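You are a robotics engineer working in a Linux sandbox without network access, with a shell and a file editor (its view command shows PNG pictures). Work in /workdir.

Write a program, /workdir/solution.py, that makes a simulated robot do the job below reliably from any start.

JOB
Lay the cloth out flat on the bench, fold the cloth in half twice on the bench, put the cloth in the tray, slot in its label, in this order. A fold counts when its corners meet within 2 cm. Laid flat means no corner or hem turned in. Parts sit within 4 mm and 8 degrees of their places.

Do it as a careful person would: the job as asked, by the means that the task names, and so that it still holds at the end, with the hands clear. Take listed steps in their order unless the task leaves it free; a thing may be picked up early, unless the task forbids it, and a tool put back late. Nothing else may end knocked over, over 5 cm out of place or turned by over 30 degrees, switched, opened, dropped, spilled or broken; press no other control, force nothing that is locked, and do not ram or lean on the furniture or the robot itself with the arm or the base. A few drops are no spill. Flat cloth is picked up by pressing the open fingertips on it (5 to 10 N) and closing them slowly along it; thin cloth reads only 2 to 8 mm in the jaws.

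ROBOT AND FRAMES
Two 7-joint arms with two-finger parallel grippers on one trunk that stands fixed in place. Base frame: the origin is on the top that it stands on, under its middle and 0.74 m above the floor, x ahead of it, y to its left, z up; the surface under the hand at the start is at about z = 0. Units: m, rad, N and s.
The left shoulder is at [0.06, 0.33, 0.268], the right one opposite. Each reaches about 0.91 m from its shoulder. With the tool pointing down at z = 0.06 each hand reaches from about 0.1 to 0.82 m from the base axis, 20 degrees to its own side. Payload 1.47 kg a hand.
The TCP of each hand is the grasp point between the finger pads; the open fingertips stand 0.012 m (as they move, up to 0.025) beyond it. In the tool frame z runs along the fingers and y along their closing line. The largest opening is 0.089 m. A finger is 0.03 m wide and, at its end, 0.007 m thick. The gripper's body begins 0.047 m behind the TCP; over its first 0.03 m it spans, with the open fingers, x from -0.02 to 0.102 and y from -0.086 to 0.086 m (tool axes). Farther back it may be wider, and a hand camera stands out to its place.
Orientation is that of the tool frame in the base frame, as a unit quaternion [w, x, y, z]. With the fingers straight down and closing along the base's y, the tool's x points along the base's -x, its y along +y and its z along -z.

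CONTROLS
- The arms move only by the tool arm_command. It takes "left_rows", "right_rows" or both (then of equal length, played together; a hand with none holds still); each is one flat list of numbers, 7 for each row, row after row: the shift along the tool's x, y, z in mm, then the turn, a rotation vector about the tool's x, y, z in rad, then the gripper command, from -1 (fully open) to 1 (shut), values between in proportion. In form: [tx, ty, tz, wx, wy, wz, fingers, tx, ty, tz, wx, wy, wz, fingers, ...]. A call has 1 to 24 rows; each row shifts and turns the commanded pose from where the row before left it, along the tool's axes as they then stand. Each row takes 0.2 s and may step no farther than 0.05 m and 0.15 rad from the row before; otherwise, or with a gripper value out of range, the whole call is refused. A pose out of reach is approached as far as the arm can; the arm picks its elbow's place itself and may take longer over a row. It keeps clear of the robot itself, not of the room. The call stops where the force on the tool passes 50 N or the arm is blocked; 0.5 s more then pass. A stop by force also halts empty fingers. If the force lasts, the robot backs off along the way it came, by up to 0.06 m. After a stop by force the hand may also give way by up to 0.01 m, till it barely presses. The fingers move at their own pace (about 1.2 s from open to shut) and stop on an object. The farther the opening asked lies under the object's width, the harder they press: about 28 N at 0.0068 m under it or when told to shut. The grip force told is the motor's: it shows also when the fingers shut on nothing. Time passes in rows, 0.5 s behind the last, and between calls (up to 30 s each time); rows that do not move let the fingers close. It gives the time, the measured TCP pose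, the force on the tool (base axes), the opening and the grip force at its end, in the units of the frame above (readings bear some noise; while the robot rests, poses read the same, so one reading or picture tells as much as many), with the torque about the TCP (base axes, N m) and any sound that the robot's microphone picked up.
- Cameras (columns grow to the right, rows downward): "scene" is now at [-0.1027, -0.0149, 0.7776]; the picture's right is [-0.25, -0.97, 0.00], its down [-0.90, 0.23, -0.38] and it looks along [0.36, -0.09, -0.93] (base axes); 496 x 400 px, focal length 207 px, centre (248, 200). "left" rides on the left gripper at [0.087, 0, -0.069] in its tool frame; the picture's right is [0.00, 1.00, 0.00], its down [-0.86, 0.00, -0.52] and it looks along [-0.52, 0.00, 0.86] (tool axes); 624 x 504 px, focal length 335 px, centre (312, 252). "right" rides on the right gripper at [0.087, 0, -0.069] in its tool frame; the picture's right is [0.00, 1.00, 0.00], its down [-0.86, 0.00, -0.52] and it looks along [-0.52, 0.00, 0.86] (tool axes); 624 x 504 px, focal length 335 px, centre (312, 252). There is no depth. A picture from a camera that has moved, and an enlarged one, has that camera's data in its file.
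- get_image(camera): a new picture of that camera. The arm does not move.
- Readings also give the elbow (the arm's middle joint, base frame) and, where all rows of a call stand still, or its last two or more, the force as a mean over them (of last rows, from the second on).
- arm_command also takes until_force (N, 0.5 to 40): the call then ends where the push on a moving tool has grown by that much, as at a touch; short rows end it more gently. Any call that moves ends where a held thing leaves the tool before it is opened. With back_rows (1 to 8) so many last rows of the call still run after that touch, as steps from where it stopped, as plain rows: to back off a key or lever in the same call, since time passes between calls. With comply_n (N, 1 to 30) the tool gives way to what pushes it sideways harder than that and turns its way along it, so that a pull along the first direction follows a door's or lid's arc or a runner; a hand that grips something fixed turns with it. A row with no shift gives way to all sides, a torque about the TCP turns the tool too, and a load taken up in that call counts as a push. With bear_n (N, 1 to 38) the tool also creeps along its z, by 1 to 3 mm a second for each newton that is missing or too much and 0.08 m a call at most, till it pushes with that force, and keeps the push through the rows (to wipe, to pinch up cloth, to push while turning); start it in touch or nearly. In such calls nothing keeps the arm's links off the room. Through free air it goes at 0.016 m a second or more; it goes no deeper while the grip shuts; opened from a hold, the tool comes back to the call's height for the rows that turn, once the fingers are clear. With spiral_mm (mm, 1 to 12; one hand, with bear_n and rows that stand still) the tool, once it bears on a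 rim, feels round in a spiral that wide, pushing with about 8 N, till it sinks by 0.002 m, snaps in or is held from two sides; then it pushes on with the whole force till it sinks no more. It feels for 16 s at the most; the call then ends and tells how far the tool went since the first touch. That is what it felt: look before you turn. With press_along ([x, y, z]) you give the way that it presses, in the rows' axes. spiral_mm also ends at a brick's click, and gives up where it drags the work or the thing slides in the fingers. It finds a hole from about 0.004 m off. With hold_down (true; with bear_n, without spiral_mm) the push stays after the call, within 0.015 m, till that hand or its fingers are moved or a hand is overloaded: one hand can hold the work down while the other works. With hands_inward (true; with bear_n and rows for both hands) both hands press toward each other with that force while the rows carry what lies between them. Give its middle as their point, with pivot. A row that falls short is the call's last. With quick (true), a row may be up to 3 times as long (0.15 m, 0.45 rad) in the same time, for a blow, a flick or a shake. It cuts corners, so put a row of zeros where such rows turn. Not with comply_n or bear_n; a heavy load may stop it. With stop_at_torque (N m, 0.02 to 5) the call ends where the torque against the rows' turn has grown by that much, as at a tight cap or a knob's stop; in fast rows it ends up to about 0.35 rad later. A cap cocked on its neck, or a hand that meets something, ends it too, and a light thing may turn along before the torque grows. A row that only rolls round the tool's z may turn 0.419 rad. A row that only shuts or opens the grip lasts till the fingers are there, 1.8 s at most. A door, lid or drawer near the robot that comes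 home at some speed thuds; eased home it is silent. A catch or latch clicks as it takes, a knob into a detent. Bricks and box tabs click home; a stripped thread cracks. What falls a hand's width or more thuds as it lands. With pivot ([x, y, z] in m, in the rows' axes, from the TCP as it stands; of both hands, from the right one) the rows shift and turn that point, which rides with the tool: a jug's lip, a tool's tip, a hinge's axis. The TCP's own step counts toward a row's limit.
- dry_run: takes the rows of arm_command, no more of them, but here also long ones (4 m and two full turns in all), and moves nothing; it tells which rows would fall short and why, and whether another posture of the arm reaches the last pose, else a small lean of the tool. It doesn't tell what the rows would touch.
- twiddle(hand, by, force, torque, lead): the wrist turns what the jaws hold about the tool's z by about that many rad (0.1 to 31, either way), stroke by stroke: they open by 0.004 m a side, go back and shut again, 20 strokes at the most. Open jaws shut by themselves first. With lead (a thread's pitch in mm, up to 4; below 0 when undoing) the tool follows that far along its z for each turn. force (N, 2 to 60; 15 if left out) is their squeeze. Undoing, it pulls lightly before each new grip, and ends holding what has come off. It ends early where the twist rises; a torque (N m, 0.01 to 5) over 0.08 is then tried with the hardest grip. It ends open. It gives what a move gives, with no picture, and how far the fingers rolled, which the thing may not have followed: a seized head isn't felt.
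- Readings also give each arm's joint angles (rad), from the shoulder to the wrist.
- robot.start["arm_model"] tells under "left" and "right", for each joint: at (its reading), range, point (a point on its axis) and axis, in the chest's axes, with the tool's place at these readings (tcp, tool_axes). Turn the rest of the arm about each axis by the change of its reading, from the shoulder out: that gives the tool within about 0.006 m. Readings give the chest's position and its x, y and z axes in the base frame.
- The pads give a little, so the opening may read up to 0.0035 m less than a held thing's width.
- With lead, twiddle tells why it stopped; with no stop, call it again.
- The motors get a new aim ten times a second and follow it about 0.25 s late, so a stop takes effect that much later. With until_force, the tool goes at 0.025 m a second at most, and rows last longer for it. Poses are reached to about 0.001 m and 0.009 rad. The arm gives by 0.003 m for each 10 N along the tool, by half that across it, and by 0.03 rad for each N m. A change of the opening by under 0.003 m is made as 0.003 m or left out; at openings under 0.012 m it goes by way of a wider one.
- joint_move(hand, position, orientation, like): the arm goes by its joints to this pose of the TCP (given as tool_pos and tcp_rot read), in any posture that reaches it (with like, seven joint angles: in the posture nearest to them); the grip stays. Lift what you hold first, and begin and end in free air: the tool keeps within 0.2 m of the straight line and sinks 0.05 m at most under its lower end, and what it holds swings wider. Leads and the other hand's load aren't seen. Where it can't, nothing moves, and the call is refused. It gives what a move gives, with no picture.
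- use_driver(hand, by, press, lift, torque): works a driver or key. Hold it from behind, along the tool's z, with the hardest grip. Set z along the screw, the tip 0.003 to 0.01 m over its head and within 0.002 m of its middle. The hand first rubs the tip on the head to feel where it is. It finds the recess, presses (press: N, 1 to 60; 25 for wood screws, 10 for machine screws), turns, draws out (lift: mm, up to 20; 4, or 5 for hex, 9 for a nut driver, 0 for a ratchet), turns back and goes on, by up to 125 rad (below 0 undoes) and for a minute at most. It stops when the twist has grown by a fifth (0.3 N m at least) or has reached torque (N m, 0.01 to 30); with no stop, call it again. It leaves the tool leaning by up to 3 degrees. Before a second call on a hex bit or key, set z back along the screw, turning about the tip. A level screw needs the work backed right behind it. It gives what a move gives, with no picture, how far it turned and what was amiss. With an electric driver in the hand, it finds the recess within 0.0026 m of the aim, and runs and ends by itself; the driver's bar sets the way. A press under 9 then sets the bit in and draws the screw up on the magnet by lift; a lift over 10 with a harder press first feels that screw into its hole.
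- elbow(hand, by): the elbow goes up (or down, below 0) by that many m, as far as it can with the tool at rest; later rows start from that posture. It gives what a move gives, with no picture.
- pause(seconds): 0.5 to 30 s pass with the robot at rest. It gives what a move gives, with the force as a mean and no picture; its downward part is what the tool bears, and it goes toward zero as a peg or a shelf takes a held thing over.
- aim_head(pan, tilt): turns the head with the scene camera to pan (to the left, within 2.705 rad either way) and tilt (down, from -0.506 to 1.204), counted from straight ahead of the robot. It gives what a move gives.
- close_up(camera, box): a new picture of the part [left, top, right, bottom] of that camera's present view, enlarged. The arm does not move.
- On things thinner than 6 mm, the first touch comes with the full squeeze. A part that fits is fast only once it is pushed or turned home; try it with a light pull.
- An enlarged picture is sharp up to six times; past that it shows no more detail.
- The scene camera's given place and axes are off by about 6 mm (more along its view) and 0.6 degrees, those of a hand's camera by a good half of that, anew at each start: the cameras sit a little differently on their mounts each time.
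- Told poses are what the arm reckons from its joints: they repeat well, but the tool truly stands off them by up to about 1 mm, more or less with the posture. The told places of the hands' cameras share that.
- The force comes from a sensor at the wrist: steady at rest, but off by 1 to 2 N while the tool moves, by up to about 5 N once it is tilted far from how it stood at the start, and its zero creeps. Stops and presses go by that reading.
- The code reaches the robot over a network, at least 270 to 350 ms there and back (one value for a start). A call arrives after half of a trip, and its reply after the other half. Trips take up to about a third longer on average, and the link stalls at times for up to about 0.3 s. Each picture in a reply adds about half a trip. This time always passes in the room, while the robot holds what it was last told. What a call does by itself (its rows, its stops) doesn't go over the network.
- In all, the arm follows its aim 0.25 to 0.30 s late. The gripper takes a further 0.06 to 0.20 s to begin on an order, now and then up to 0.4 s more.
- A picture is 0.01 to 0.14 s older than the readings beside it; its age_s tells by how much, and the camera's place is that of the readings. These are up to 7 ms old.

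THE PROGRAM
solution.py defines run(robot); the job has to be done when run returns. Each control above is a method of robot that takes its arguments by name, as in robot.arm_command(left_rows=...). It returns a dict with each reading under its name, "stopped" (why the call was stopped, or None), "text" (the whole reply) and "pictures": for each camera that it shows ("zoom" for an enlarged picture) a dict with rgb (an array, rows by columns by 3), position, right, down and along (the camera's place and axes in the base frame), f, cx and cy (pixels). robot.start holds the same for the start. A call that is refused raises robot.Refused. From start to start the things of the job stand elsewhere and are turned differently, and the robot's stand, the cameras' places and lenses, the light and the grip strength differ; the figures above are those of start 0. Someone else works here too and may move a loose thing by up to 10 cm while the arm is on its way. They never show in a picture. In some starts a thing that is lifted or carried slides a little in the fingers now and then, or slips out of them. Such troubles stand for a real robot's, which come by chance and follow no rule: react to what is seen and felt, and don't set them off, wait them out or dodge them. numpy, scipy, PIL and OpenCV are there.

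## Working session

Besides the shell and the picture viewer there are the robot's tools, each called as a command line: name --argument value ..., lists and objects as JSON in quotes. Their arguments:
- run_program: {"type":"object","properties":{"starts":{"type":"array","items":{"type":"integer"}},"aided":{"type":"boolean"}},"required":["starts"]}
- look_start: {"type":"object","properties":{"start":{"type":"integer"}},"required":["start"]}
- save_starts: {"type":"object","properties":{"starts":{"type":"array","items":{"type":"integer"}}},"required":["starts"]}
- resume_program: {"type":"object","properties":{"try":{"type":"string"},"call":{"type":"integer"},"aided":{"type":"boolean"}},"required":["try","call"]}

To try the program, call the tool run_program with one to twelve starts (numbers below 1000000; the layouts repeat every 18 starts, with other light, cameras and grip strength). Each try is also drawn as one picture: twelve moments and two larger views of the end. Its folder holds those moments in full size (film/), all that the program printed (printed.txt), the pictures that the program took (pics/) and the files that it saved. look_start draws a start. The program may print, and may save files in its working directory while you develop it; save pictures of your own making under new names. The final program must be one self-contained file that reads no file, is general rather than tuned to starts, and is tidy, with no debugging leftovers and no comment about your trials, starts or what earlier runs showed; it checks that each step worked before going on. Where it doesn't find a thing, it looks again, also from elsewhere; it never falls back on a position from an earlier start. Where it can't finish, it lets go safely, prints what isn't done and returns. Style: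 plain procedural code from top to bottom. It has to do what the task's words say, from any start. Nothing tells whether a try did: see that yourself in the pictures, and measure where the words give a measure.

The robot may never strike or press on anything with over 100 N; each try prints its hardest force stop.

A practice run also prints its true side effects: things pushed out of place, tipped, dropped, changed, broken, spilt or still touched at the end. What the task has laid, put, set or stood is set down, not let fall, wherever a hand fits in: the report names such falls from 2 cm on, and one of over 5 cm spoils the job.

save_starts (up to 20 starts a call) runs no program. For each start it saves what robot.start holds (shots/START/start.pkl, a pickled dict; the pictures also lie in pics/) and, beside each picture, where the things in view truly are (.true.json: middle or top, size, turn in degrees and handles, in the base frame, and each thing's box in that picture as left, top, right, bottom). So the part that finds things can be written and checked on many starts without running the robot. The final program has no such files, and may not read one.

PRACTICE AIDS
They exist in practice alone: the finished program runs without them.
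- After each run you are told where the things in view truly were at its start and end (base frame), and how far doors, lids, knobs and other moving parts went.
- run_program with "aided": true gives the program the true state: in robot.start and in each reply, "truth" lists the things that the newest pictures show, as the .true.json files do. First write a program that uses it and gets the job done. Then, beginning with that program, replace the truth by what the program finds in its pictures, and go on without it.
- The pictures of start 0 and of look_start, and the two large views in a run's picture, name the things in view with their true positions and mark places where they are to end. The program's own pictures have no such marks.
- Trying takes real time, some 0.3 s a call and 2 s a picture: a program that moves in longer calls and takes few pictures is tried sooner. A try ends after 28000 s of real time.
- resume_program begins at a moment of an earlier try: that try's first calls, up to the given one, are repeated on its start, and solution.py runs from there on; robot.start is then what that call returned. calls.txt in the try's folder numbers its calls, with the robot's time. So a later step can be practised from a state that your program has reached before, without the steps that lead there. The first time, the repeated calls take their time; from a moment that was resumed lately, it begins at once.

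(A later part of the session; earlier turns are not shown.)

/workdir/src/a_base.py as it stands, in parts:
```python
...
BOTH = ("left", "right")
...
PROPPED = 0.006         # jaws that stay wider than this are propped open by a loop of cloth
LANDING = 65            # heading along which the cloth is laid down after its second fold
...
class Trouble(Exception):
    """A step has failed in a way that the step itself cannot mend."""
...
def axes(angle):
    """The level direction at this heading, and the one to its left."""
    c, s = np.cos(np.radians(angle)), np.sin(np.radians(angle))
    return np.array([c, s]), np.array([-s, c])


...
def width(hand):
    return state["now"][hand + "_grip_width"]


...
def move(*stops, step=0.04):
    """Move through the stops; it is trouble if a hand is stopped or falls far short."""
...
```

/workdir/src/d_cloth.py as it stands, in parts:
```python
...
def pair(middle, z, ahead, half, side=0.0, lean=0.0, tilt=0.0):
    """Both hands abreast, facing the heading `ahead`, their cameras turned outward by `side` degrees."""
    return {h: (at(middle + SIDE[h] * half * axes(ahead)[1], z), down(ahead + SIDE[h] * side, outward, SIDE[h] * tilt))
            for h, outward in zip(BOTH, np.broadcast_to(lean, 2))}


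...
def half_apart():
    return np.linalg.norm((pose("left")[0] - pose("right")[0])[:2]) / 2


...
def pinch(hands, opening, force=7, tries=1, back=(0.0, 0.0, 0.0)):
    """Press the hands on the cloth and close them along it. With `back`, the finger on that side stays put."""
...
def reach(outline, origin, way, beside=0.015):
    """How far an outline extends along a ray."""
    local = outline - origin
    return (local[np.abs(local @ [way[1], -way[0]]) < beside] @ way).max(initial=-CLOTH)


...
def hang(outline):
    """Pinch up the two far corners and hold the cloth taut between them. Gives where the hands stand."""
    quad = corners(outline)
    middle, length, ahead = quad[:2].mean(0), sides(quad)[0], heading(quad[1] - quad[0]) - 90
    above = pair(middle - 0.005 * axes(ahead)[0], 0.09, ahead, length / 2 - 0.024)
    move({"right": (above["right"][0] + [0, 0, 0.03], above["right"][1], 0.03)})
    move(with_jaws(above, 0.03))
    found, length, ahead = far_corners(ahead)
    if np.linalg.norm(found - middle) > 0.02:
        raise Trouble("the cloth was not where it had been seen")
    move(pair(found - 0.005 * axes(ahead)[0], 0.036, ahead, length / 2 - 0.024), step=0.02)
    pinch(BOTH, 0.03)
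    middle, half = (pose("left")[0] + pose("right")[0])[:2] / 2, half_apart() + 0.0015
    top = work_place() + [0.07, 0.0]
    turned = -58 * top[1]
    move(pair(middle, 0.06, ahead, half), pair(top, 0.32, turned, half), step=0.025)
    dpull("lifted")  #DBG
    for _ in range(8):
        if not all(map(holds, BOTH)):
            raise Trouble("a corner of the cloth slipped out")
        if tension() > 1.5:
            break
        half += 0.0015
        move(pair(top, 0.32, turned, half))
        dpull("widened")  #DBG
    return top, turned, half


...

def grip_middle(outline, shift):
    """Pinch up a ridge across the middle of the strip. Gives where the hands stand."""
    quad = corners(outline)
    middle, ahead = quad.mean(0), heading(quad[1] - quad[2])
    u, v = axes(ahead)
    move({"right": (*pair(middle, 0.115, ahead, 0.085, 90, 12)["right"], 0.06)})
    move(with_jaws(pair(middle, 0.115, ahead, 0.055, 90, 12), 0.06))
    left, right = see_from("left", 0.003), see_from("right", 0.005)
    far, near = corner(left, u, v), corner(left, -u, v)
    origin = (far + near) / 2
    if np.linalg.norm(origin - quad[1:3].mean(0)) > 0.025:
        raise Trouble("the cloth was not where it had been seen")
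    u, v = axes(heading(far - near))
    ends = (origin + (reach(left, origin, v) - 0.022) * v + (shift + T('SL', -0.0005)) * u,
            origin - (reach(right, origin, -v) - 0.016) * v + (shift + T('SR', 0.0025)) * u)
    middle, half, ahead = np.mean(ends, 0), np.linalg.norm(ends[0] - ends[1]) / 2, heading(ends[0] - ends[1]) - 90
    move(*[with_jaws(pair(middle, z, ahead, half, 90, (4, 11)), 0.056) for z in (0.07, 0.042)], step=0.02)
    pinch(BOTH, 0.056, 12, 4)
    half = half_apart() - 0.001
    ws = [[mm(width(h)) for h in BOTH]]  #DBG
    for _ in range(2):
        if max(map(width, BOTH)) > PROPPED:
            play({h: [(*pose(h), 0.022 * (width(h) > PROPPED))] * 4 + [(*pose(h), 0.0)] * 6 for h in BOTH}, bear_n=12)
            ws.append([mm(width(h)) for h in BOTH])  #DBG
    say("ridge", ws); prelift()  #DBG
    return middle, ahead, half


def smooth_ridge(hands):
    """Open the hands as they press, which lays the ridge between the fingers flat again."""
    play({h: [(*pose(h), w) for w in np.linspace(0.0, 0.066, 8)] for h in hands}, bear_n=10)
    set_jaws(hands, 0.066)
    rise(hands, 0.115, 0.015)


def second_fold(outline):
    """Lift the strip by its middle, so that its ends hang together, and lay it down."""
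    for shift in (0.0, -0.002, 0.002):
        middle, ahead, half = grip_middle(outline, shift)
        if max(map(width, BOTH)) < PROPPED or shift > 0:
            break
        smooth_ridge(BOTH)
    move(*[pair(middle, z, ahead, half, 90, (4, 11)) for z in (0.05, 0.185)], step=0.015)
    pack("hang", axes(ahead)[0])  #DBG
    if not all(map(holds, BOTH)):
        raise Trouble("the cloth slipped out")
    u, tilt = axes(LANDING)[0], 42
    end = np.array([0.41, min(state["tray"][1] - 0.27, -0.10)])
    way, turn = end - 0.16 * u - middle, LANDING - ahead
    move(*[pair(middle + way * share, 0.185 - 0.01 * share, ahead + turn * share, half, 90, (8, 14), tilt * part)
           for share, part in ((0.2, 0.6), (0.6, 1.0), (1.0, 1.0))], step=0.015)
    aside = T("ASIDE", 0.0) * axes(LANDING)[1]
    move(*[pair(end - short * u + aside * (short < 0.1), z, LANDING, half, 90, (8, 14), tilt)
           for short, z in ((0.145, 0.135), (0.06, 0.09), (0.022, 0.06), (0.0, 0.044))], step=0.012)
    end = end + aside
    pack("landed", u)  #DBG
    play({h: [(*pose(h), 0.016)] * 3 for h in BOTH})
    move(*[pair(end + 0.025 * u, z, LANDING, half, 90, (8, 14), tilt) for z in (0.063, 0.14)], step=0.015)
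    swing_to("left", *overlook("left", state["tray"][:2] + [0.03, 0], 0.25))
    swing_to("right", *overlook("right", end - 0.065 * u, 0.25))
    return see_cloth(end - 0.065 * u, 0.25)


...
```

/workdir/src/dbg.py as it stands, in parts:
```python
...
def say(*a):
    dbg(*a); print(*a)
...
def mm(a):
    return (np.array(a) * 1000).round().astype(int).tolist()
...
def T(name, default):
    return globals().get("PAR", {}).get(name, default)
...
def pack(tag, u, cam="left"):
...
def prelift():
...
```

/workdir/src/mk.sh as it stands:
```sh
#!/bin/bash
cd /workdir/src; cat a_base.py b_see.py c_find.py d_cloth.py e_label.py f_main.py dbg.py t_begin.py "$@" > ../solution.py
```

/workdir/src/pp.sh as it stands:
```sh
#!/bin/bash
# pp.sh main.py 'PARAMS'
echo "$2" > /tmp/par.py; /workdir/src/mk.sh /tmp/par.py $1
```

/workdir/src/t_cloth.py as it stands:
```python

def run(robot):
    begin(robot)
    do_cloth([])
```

View /workdir/pics/m.png

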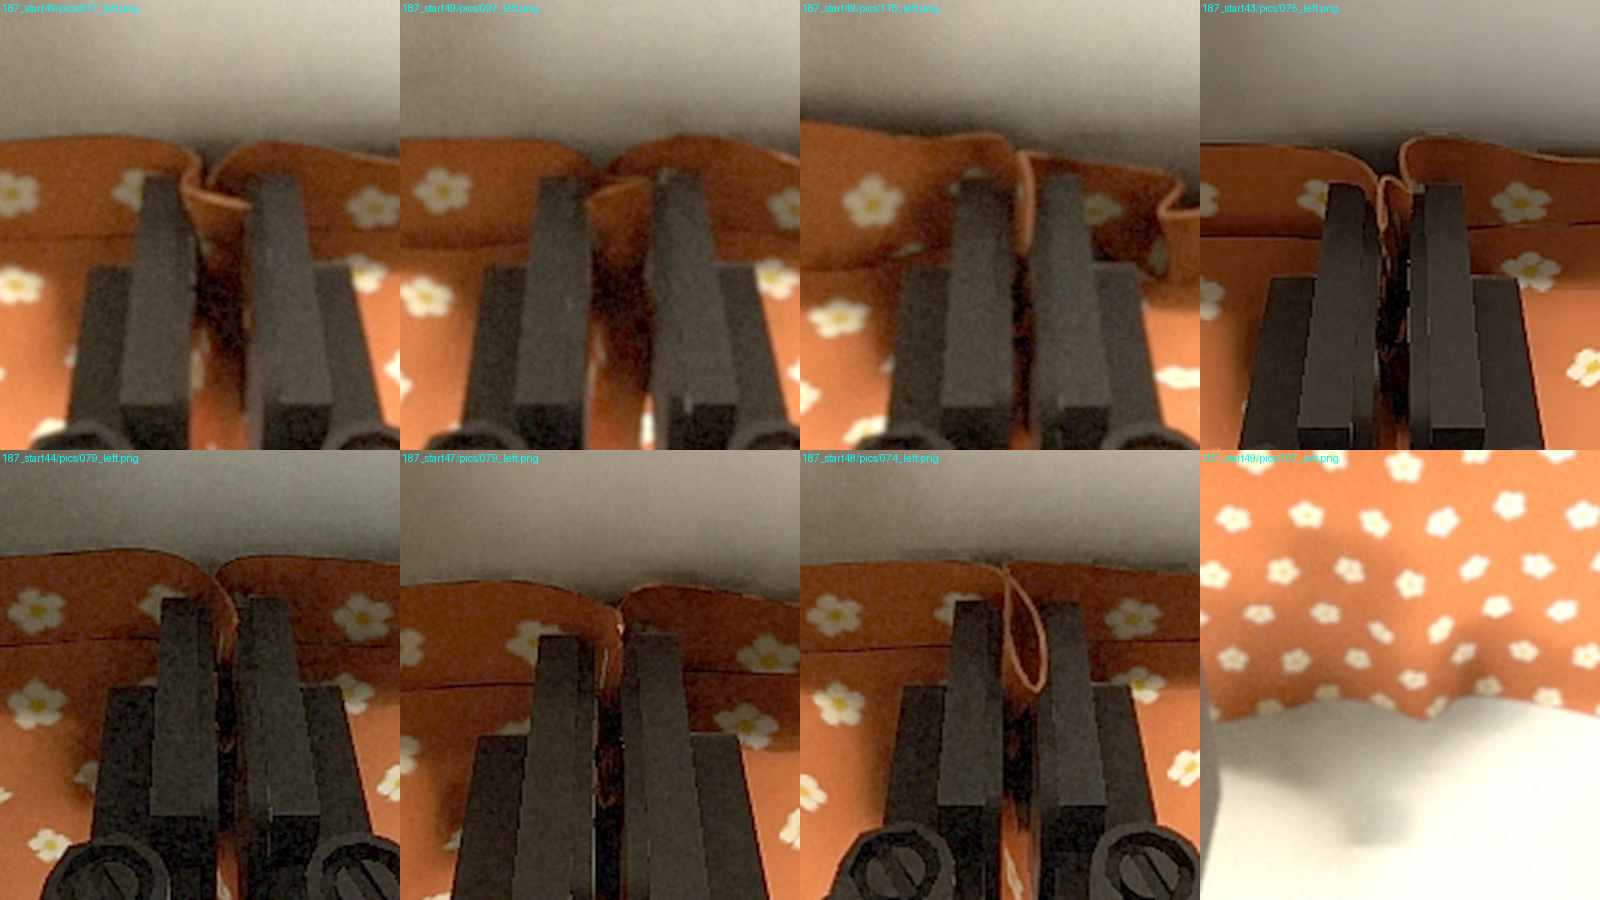

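```bash
cd /workdir/src
python3 - <<'E'
s=open('d_cloth.py').read()
old=s[s.index('    half = half_apart() - 0.001\n'):s.index('def smooth_ridge')]
new='''    say("ridge", [mm(width(h)) for h in BOTH], mm(shift), mm(opening)); prelift()  #DBG
    return middle, ahead, half_apart() - 0.001


'''
s=s.replace(old,new)
s=s.replace('def grip_middle(outline, shift):','def grip_middle(outline, shift, opening):')
s=s.replace('90, (4, 11)), 0.056) for z','90, (4, 11)), opening) for z').replace('pinch(BOTH, 0.056, 12, 4)','pinch(BOTH, opening, 12, 4)')
s=s.replace("(reach(left, origin, v) - 0.022)","(reach(left, origin, v) - T('ML', 0.022))")
old=s[s.index('    for shift in (0.0, -0.002, 0.002):'):s.index('    move(*[pair(middle, z, ahead, half, 90, (4, 11)) for z in (0.05, 0.185)]')]
new='''    for shift, opening in T("GRIPS", ((0.0, 0.056), (0.0, 0.06), (0.001, 0.053), (-0.001, 0.058), (0.001, 0.062), (0.0, 0.056))):
        middle, ahead, half = grip_middle(outline, shift, opening)
        if max(map(width, BOTH)) < PROPPED:
            break
        smooth_ridge(BOTH)
    else:
        raise Trouble("the middle of the strip could not be gripped")
'''
s=s.replace(old,new)
s=s.replace('''    aside = T("ASIDE", 0.0) * axes(LANDING)[1]
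''','''    landings(end, half)  #DBG
    aside = T("ASIDE", 0.0) * axes(LANDING)[1]
''')
s=s.replace("pair(top, 0.32, turned, half)","pair(top, 0.335, turned, half)")
open('d_cloth.py','w').write(s)
E
cat >> dbg.py <<'E'
def landings(end, half):
    u, v = axes(LANDING)
    for name, V in T("LV", []):
        def stop(s, z, t=42, side=0.0, yaw=0.0, wide=0.0): return pair(end - s * u + side * v, z, LANDING + yaw, half + wide, 90, (8, 14), t)
        path = V.get("PATH", ((0.16, 0.175), (0.145, 0.135), (0.06, 0.09), (0.022, 0.06), (0.0, 0.044)))
        try:
            move(stop(*path[0]), step=0.015)
            move(*[stop(*p) for p in path[1:]], step=V.get("STEP", 0.012))
            pack(name, u)
            move(stop(0.04, 0.09), stop(0.12, 0.15), stop(0.14, 0.18), step=0.02)
        except Trouble as t: say(name, t)
    if T("LV", []): move(pair(end - 0.16 * u, 0.175, LANDING, half, 90, (8, 14), 42), step=0.015)
E
./pp.sh t_cloth.py 'B=((0.16,0.175),(0.145,0.135),(0.06,0.09),(0.022,0.06))
PAR=dict(F1V=-0.002,SL=0.0,LV=[("low",dict(PATH=B+((0.0,0.036,30),))),("long",dict(PATH=B+((0.0,0.044),(-0.04,0.044)))),("lowearly",dict(PATH=((0.16,0.175),(0.15,0.135),(0.10,0.075),(0.06,0.044),(0.0,0.044)))),("back",dict(PATH=((0.11,0.175),(0.11,0.13),(0.16,0.12),(0.13,0.125),(0.06,0.09),(0.022,0.06),(0,0.044)))),("wiggle",dict(PATH=B+((0.0,0.044),(0.015,0.07),(-0.015,0.044),(0.0,0.07),(-0.03,0.044)))),("slow",dict(STEP=0.004))])'
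```

```text
(no output)
```

run_program --starts '[45,50]' --aided true

```text
start 45: the program crashed; ended at 281 s after 123 calls; force stops 0; side effects: none; picture: runs/188_start45/film.png
truly, at the start (base frame, m): cloth middle [0.208, -0.737, 0.006], its own corners [[0.337, -0.85, 0.003], [0.354, -0.642, 0.005], [0.063, -0.646, 0.001], [0.066, -0.785, 0.001]], 60% lying open; bench top [0.225, -0.22, 0.0], turned 90.0 degrees; tray top [0.38, 0.01, 0.014], turned 90.0 degrees; label card middle [0.55, -0.03, 0.035], turned 90.0 degrees; tray middle [0.38, 0.01, 0.037], turned 90.0 degrees; fabric project board middle [0.42, 0.01, 0.012], turned 90.0 degrees
truly, at the end (base frame, m): cloth middle [0.379, -0.329, 0.003], its own corners [[0.282, -0.352, 0.001], [0.29, -0.356, 0.005], [0.279, -0.36, 0.003], [0.284, -0.357, 0.001]], 28% lying open; bench top [0.225, -0.22, 0.0], turned 90.0 degrees; tray top [0.38, 0.01, 0.014], turned 90.0 degrees; label card middle [0.55, -0.03, 0.035], turned 90.0 degrees; fabric project board middle [0.42, 0.01, 0.012], turned 90.0 degrees; tray middle [0.38, 0.01, 0.037], turned 90.0 degrees
strip      top-bottom (ahead, left): right [6, -5] left [-9, -5] len [291, 291] top 14
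ridge [4, 4] 0 56
hang     al [2, 3, -5, 1] lat [1, -4, 4, -2] | outer 1 inner -6 gap 5 rot -1 m 11 MAX 11 top 179
low      al [4, 0, -5, 1] lat [2, -4, 5, -3] | outer -4 inner -7 gap 4 rot -1 m 14 MAX 11 top 39
long     al [3, 1, -5, 1] lat [1, -5, 6, -2] | outer -2 inner -6 gap 4 rot -1 m 13 MAX 12 top 46
lowearly al [5, -3, -2, 0] lat [2, -7, 6, -1] | outer -8 inner -2 gap 1 rot 1 m 16 MAX 13 top 47
back     al [0, 5, -5, 0] lat [1, -3, 2, 0] | outer 4 inner -5 gap 5 rot 1 m 7 MAX 12 top 47
wiggle   al [5, 1, -6, 0] lat [5, -7, 0, 1] | outer -4 inner -5 gap 6 rot 6 m 12 MAX 13 top 46
slow     al [5, 1, -6, 0] lat [4, -5, 2, -1] | outer -4 inner -6 gap 6 rot 3 m 13 MAX 11 top 46
landed   al [3, 2, -5, 0] lat [3, -5, 2, 0] | outer -1 inner -5 gap 5 rot 3 m 10 MAX 10 top 46
packet   al [3, 2, -5, 0] lat [3, -5, 2, 0] | outer -1 inner -5 gap 5 rot 3 m 10 MAX 10 top 22
Trying again: the cloth was not gripped.
Traceback (most recent call last):
  File "solution.py", line 1006, in do_cloth
    outline = next_step(outline, done)
  File "solution.py", line 994, in next_step
    put_in_tray(outline)
    ~~~~~~~~~~~^^^^^^^^^
  File "solution.py", line 790, in put_in_tray
    pinch(["left"], W0, 12, 3, at(-u, 0))
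    ~~~~~^^^^^^^^^^^^^^^^^^^^^^^^^^^^^^^^
  File "solution.py", line 551, in pinch
    raise Trouble("the cloth was not gripped")
<run_path>.Trouble: the cloth was not gripped

During handling of the above exception, another exception occurred:

Traceback (most recent call last):
  File "solution.py", line 1179, in run
    do_cloth([])
    ~~~~~~~~^^^^
  File "solution.py", line 1010, in do_cloth
    find_tray([state["tray"][:2]])
    ~~~~~~~~~^^^^^^^^^^^^^^^^^^^^^
  File "solution.py", line 463, in find_tray
    raise Trouble("the tray was not found")
<run_path>.Trouble: the tray was not found

start 50: the program ran to its end; ended at 278 s after 116 calls; force stops 0; side effects: none; picture: runs/188_start50/film.png
truly, at the start (base frame, m): cloth middle [0.193, -0.7, 0.006], its own corners [[0.328, -0.806, 0.003], [0.333, -0.597, 0.005], [0.043, -0.617, 0.001], [0.054, -0.755, 0.001]], 59% lying open; bench top [0.225, -0.22, 0.0], turned 90.0 degrees; tray top [0.38, 0.01, 0.014], turned 90.0 degrees; label card middle [0.55, -0.03, 0.035], turned 90.0 degrees; tray middle [0.38, 0.01, 0.037], turned 90.0 degrees; fabric project board middle [0.42, 0.01, 0.012], turned 90.0 degrees
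truly, at the end (base frame, m): cloth middle [0.364, 0.004, 0.018], its own corners [[0.274, -0.042, 0.015], [0.286, -0.047, 0.018], [0.278, -0.051, 0.016], [0.278, -0.045, 0.015]], 27% lying open; bench top [0.225, -0.22, 0.0], turned 90.0 degrees; tray top [0.38, 0.01, 0.014], turned 90.0 degrees; label card middle [0.55, -0.03, 0.035], turned 90.0 degrees; tray middle [0.38, 0.01, 0.037], turned 90.0 degrees; fabric project board middle [0.42, 0.01, 0.012], turned 90.0 degrees
strip      top-bottom (ahead, left): right [7, -3] left [-7, -3] len [292, 292] top 14
ridge [4, 4] 0 56
hang     al [1, 1, -5, 2] lat [4, -9, 3, 1] | outer 0 inner -7 gap 3 rot 5 m 15 MAX 13 top 178
low      al [6, -2, -6, 1] lat [7, -10, 1, 2] | outer -9 inner -7 gap 4 rot 9 m 16 MAX 19 top 36
long     al [5, -2, -6, 3] lat [8, -11, 1, 2] | outer -7 inner -9 gap 3 rot 10 m 17 MAX 20 top 44
lowearly al [4, -3, -3, 2] lat [6, -10, 1, 2] | outer -7 inner -5 gap 1 rot 9 m 15 MAX 18 top 44
back     al [5, -1, -6, 2] lat [7, -8, 1, -1] | outer -6 inner -8 gap 4 rot 7 m 17 MAX 17 top 46
wiggle   al [6, -2, -5, 1] lat [9, -11, 0, 2] | outer -7 inner -7 gap 4 rot 11 m 18 MAX 21 top 44
slow     al [5, -2, -4, 1] lat [9, -11, 1, 2] | outer -7 inner -5 gap 4 rot 11 m 19 MAX 21 top 44
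landed   al [5, -2, -5, 2] lat [9, -11, 0, 3] | outer -7 inner -6 gap 3 rot 11 m 17 MAX 21 top 44
packet   al [4, -1, -5, 2] lat [10, -11, -1, 3] | outer -5 inner -7 gap 4 rot 13 m 17 MAX 22 top 26
scoop 3.6
in tray  al [4, -1, -5, 1] lat [5, -7, 1, 1] | outer -5 inner -6 gap 3 rot 6 m 12 MAX 13 top 42
```

```bash
cd /workdir/src; ls -la; cat mk.sh pp.sh fin.sh; cat a_base.py
```

```text
total 244
drwxr-xr-x  2 agent agent  4096 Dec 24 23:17 .
drwxr-xr-x 10 agent agent  4096 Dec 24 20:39 ..
-rw-r--r--  1 agent agent  8673 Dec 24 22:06 a_base.py
-rw-r--r--  1 agent agent 12408 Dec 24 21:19 b_see.py
-rw-r--r--  1 agent agent  2207 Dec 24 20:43 c_find.py
-rw-r--r--  1 agent agent 14598 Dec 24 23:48 d_cloth.py
-rw-r--r--  1 agent agent  7116 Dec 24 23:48 dbg.py
-rw-r--r--  1 agent agent  6958 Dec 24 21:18 e_label.py
-rw-r--r--  1 agent agent  3265 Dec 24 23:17 f_main.py
-rwxr-xr-x  1 agent agent   194 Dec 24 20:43 fin.sh
-rwxr-xr-x  1 agent agent   134 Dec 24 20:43 mk.sh
-rw-r--r--  1 agent agent   765 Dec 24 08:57 off.py
-rw-r--r--  1 agent agent  9336 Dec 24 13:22 old_d_cloth.txt
-rwxr-xr-x  1 agent agent    96 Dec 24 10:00 pp.sh
-rw-r--r--  1 agent agent   290 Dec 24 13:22 t_all.py
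-rw-r--r--  1 agent agent   299 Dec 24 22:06 t_begin.py
-rw-r--r--  1 agent agent  2262 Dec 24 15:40 t_c.py
-rw-r--r--  1 agent agent  2491 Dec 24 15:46 t_c2.py
-rw-r--r--  1 agent agent  1964 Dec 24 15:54 t_c3.py
-rw-r--r--  1 agent agent  2229 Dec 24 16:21 t_c4.py
-rw-r--r--  1 agent agent  2277 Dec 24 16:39 t_c5.py
-rw-r--r--  1 agent agent  2677 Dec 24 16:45 t_c6.py
-rw-r--r--  1 agent agent  2936 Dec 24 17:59 t_c7.py
-rw-r--r--  1 agent agent    51 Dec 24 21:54 t_cloth.py
-rw-r--r--  1 agent agent  3624 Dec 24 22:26 t_cyc.py
-rw-r--r--  1 agent agent   674 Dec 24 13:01 t_d.py
-rw-r--r--  1 agent agent   818 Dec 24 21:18 t_drop.py
-rw-r--r--  1 agent agent  1782 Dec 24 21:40 t_e1.py
-rw-r--r--  1 agent agent   171 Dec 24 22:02 t_f.py
-rw-r--r--  1 agent agent  1668 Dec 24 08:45 t_flat.py
-rw-r--r--  1 agent agent   166 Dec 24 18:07 t_g.py
-rw-r--r--  1 agent agent    91 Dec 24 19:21 t_h.py
-rw-r--r--  1 agent agent  1342 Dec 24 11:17 t_j.py
-rw-r--r--  1 agent agent  1536 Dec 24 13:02 t_l.py
-rw-r--r--  1 agent agent   124 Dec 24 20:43 t_lab.py
-rw-r--r--  1 agent agent   371 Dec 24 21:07 t_lab0.py
-rw-r--r--  1 agent agent  1439 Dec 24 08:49 t_lab1.py
-rw-r--r--  1 agent agent  1677 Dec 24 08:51 t_lab2.py
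-rw-r--r--  1 agent agent  1801 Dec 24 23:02 t_land.py
-rw-r--r--  1 agent agent  1855 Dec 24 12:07 t_p.py
-rw-r--r--  1 agent agent  2304 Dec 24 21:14 t_pick.py
-rw-r--r--  1 agent agent   219 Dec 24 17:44 t_q.py
-rw-r--r--  1 agent agent   905 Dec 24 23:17 t_r.py
-rw-r--r--  1 agent agent  1292 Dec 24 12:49 t_s.py
-rw-r--r--  1 agent agent  2204 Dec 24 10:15 t_t.py
-rw-r--r--  1 agent agent   258 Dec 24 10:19 t_two.py
-rw-r--r--  1 agent agent  2744 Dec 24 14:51 t_u.py
-rw-r--r--  1 agent agent  2020 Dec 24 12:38 t_w.py
-rw-r--r--  1 agent agent   415 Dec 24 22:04 t_x.py
#!/bin/bash
cd /workdir/src; cat a_base.py b_see.py c_find.py d_cloth.py e_label.py f_main.py dbg.py t_begin.py "$@" > ../solution.py
#!/bin/bash
# pp.sh main.py 'PARAMS'
echo "$2" > /tmp/par.py; /workdir/src/mk.sh /tmp/par.py $1
#!/bin/bash
cd /workdir/src; cat a_base.py b_see.py c_find.py d_cloth.py e_label.py f_main.py | grep -v '#DBG' > ../solution.py
python3 -m pyflakes ../solution.py 2>/dev/null; wc ../solution.py
"""Lay a cloth flat, fold it twice, put it in the tray and slot in the tray's label."""
import cv2
import numpy as np
from scipy import ndimage
from scipy.optimize import least_squares
from scipy.spatial import ConvexHull
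from scipy.spatial.transform import Rotation

STEPS = ["lay the cloth flat", "fold it once", "fold it twice", "put it in the tray", "slot in the label"]
BOTH = ("left", "right")
SIDE = {"left": 1.0, "right": -1.0}
OPEN = 0.089            # widest opening of the jaws
CLOTH = 0.28            # length of the cloth's sides
CARD = 0.08             # length of the label's top edge
CARD_TOP = 0.061        # height of that edge while the label is in its stand
BORDER = (0.0377, 0.0118)   # half the length and height inside the border that is printed on the label's head
FOOT = 0.0375           # from the middle of the label's head to the end of its foot
RIM = 0.039             # height of the tray's walls
HOLDER = {"back": 0.0648, "end": 0.0598, "floor": 0.039}    # heights of the parts of the label's slot
ROOM = 1.05             # nothing of the job lies farther than this from the robot
TIPS = 0.026            # height of the TCP over the surface that the fingertips touch
PROPPED = 0.006         # jaws that stay wider than this are propped open by a loop of cloth
LANDING = 65            # heading along which the cloth is laid down after its second fold

# The hand's camera, and edges of the open finger (two ends in mm, points on it), in the tool frame.
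CAMERA_PLACE = np.array([0.0866, 0.0, -0.0691])
CAMERA_AXES = np.array([[0.0, 1.0, 0.0], [-0.8559, 0.0, -0.5171], [-0.5171, 0.0, 0.8559]]).T
FINGER_EDGES = (((15, 46.6, 9.9), (15, 50.6, 9.9), 5), ((15, 51.6, 8), (15, 51.6, -4), 12),
                ((9, 44.4, 10.5), (-8, 44.4, 10.5), 14), ((-15, 44.4, 4.5), (-15, 44.4, -17.5), 18))

# Shapes as boxes (along, across, heights): the tray with its label holder, and the label's stand.
TRAY = (((-0.112, 0.112), (-0.112, 0.112), (0.009, 0.039)), ((-0.112, -0.1045), (-0.037, 0.037), (0.039, 0.063)))
STAND = (((-0.010, 0.010), (-0.037, 0.037), (0.009, 0.023)),)

state = {}              # the robot, its newest readings, and what has been found so far


class Trouble(Exception):
    """A step has failed in a way that the step itself cannot mend."""


# ---------------------------------------------------------------- geometry

def unit(v):
    return np.asarray(v, float) / np.linalg.norm(v)


def heading(v):
    return float(np.degrees(np.arctan2(v[1], v[0])))


def axes(angle):
    """The level direction at this heading, and the one to its left."""
    c, s = np.cos(np.radians(angle)), np.sin(np.radians(angle))
    return np.array([c, s]), np.array([-s, c])


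def wrap(angle, period=360.0):
    return (angle + period / 2) % period - period / 2


def at(point, z):
    return np.array([point[0], point[1], z], float)


def down(side, lean=0.0, roll=0.0):
    """Fingers down, camera towards heading `side`, wrist leaning `lean` degrees towards the camera."""
    turn = Rotation.from_euler("ZYX", [side, lean, roll], degrees=True).as_matrix()
    return turn @ np.diag([1.0, -1.0, -1.0])


# ---------------------------------------------------------------- the arms

def call(control, **args):
    reply = getattr(state["robot"], control)(**args)
    state["now"].update(reply)
    return reply


def pose(hand):
    w, x, y, z = state["now"][hand + "_tcp_rot"]
    return np.array(state["now"][hand + "_tool_pos"], float), Rotation.from_quat([x, y, z, w]).as_matrix()


def width(hand):
    return state["now"][hand + "_grip_width"]


def holds(hand):
    return state["now"][hand + "_finger_force"] > 0.8 and width(hand) > 0.0007


def play(paths, **options):
    """Run lists of (place, turn, opening), one for each hand. Gives why it stopped, or None."""
    rows = {}
    for hand, path in paths.items():
        place, turn = pose(hand)
        rows[hand] = []
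        for p, r, opening in path:
            rows[hand].append([*(turn.T @ (p - place) * 1000), *Rotation.from_matrix(turn.T @ r).as_rotvec(),
                               np.clip(1 - 2 * opening / OPEN, -1, 1)])
            place, turn = p, r
        state["opening"][hand] = path[-1][2]
    for first in range(0, len(rows[hand]), 24):
        args = {h + "_rows": np.ravel(rows[h][first:first + 24]).tolist() for h in rows}
        stopped = call("arm_command", **args, **options)["stopped"]
        if stopped and "until_force" not in options: dbg("STOP", stopped)  #DBG
        if stopped:
            return stopped
    return None


def route(stops, step, swing=0.13):
    """Straight lines through stops, each a dict of hand: (place, turn) or (place, turn, opening)."""
    last = {hand: (*pose(hand), state["opening"][hand]) for hand in stops[0]}
    paths = {hand: [] for hand in last}
    for stop in stops:
        spin = {h: Rotation.from_matrix(last[h][1].T @ stop[h][1]).as_rotvec() for h in last}
        count = int(max(max(np.linalg.norm(stop[h][0] - last[h][0]) / step, np.linalg.norm(spin[h]) / swing)
                        for h in last)) + 1
        for hand, (place, turn, opening) in last.items():
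            goal = (*stop[hand], opening)[:3]
            for share in np.arange(1, count + 1) / count:
                paths[hand].append((place + (goal[0] - place) * share,
                                    turn @ Rotation.from_rotvec(spin[hand] * share).as_matrix(), goal[2]))
            last[hand] = goal
    return paths


def move(*stops, step=0.04):
    """Move through the stops; it is trouble if a hand is stopped or falls far short."""
    stopped = play(route(stops, step))
    if stopped and "left the tool" in stopped and all(state["opening"][hand] > 0 for hand in stops[0]):
        stopped = play(route(stops[-1:], step))
    for hand, goal in stops[-1].items():
        if np.linalg.norm(pose(hand)[0] - goal[0]) > 0.008: dbg("short", hand, goal[0], pose(hand)[0] - goal[0])  #DBG
        if stopped or np.linalg.norm(pose(hand)[0] - goal[0]) > 0.025:
            raise Trouble("the %s hand did not get there (%s)" % (hand, stopped or "out of reach"))


def rise(hands, z, step=0.03):
    move({h: (at(pose(h)[0], max(z, pose(h)[0][2])), pose(h)[1]) for h in hands}, step=step)


def set_jaws(hands, opening):
    play({h: [(*pose(h), opening)] for h in hands})


def shoulder(hand):
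    start = state["robot"].start
    return np.add(start["arm_model"][hand]["point"][0], start["chest position"])


def posture(hand, place, turn):
    """Joint angles for a pose with the elbow straight up, and how far they miss it."""
    start = state["robot"].start
    arm = start["arm_model"][hand]

    def miss(angles):
        spin, shift = np.eye(3), np.array(start["chest position"], float)
        for axis, point, change in zip(arm["axis"], np.array(arm["point"]), angles - arm["at"]):
            joint = Rotation.from_rotvec(unit(axis) * change).as_matrix()
            spin, shift = spin @ joint, shift + spin @ (point - joint @ point)
        error = Rotation.from_matrix(np.array(arm["tool_axes"]) @ spin.T @ turn).as_rotvec()
        return np.r_[spin @ arm["tcp"] + shift - place, 0.1 * error, 0.005 * angles[2]]

    way, sense = heading(place - shoulder(hand)), np.sign(arm["axis"][0][2])
    guess = [sense * np.radians(way), 0.2, 0, 1.8, 0, 1.0, -sense * np.radians(wrap(heading(turn[:, 0]) - way))]
    fit = least_squares(miss, guess)
    return fit.x, np.abs(fit.fun[:6]).max()


def swing_to(hand, place, turn):
    """Go by the joints, through free air, and arrive with the elbow straight up."""
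    x, y, z, w = Rotation.from_matrix(turn).as_quat().tolist()
    reply = call("joint_move", hand=hand, position=np.asarray(place, float).tolist(), orientation=[w, x, y, z],
                 like=posture(hand, place, turn)[0].tolist())
    if reply["stopped"]:
        raise Trouble("the %s arm was stopped (%s)" % (hand, reply["stopped"]))


def touch(hand, floor):
    """Lower a hand till it meets something; it is trouble if it meets nothing."""
    place, turn = pose(hand)
    if not play(route([{hand: (at(place, floor + TIPS - 0.012), turn)}], 0.003), until_force=3):
        raise Trouble("the %s hand felt nothing under it" % hand)


def drag(hand, stops, step=0.018):
    """Press on the cloth and slide it through stops of (point, degrees turned in all)."""
    place, turn = pose(hand)
    paths = route([{hand: (place, turn)}] * 3 + [
        {hand: (at(point, place[2]), Rotation.from_euler("z", angle, degrees=True).as_matrix() @ turn)}
        for point, angle in stops], step, 0.1)
    if play(paths, bear_n=4):
        raise Trouble("the %s hand was stopped as it slid the cloth" % hand)
```

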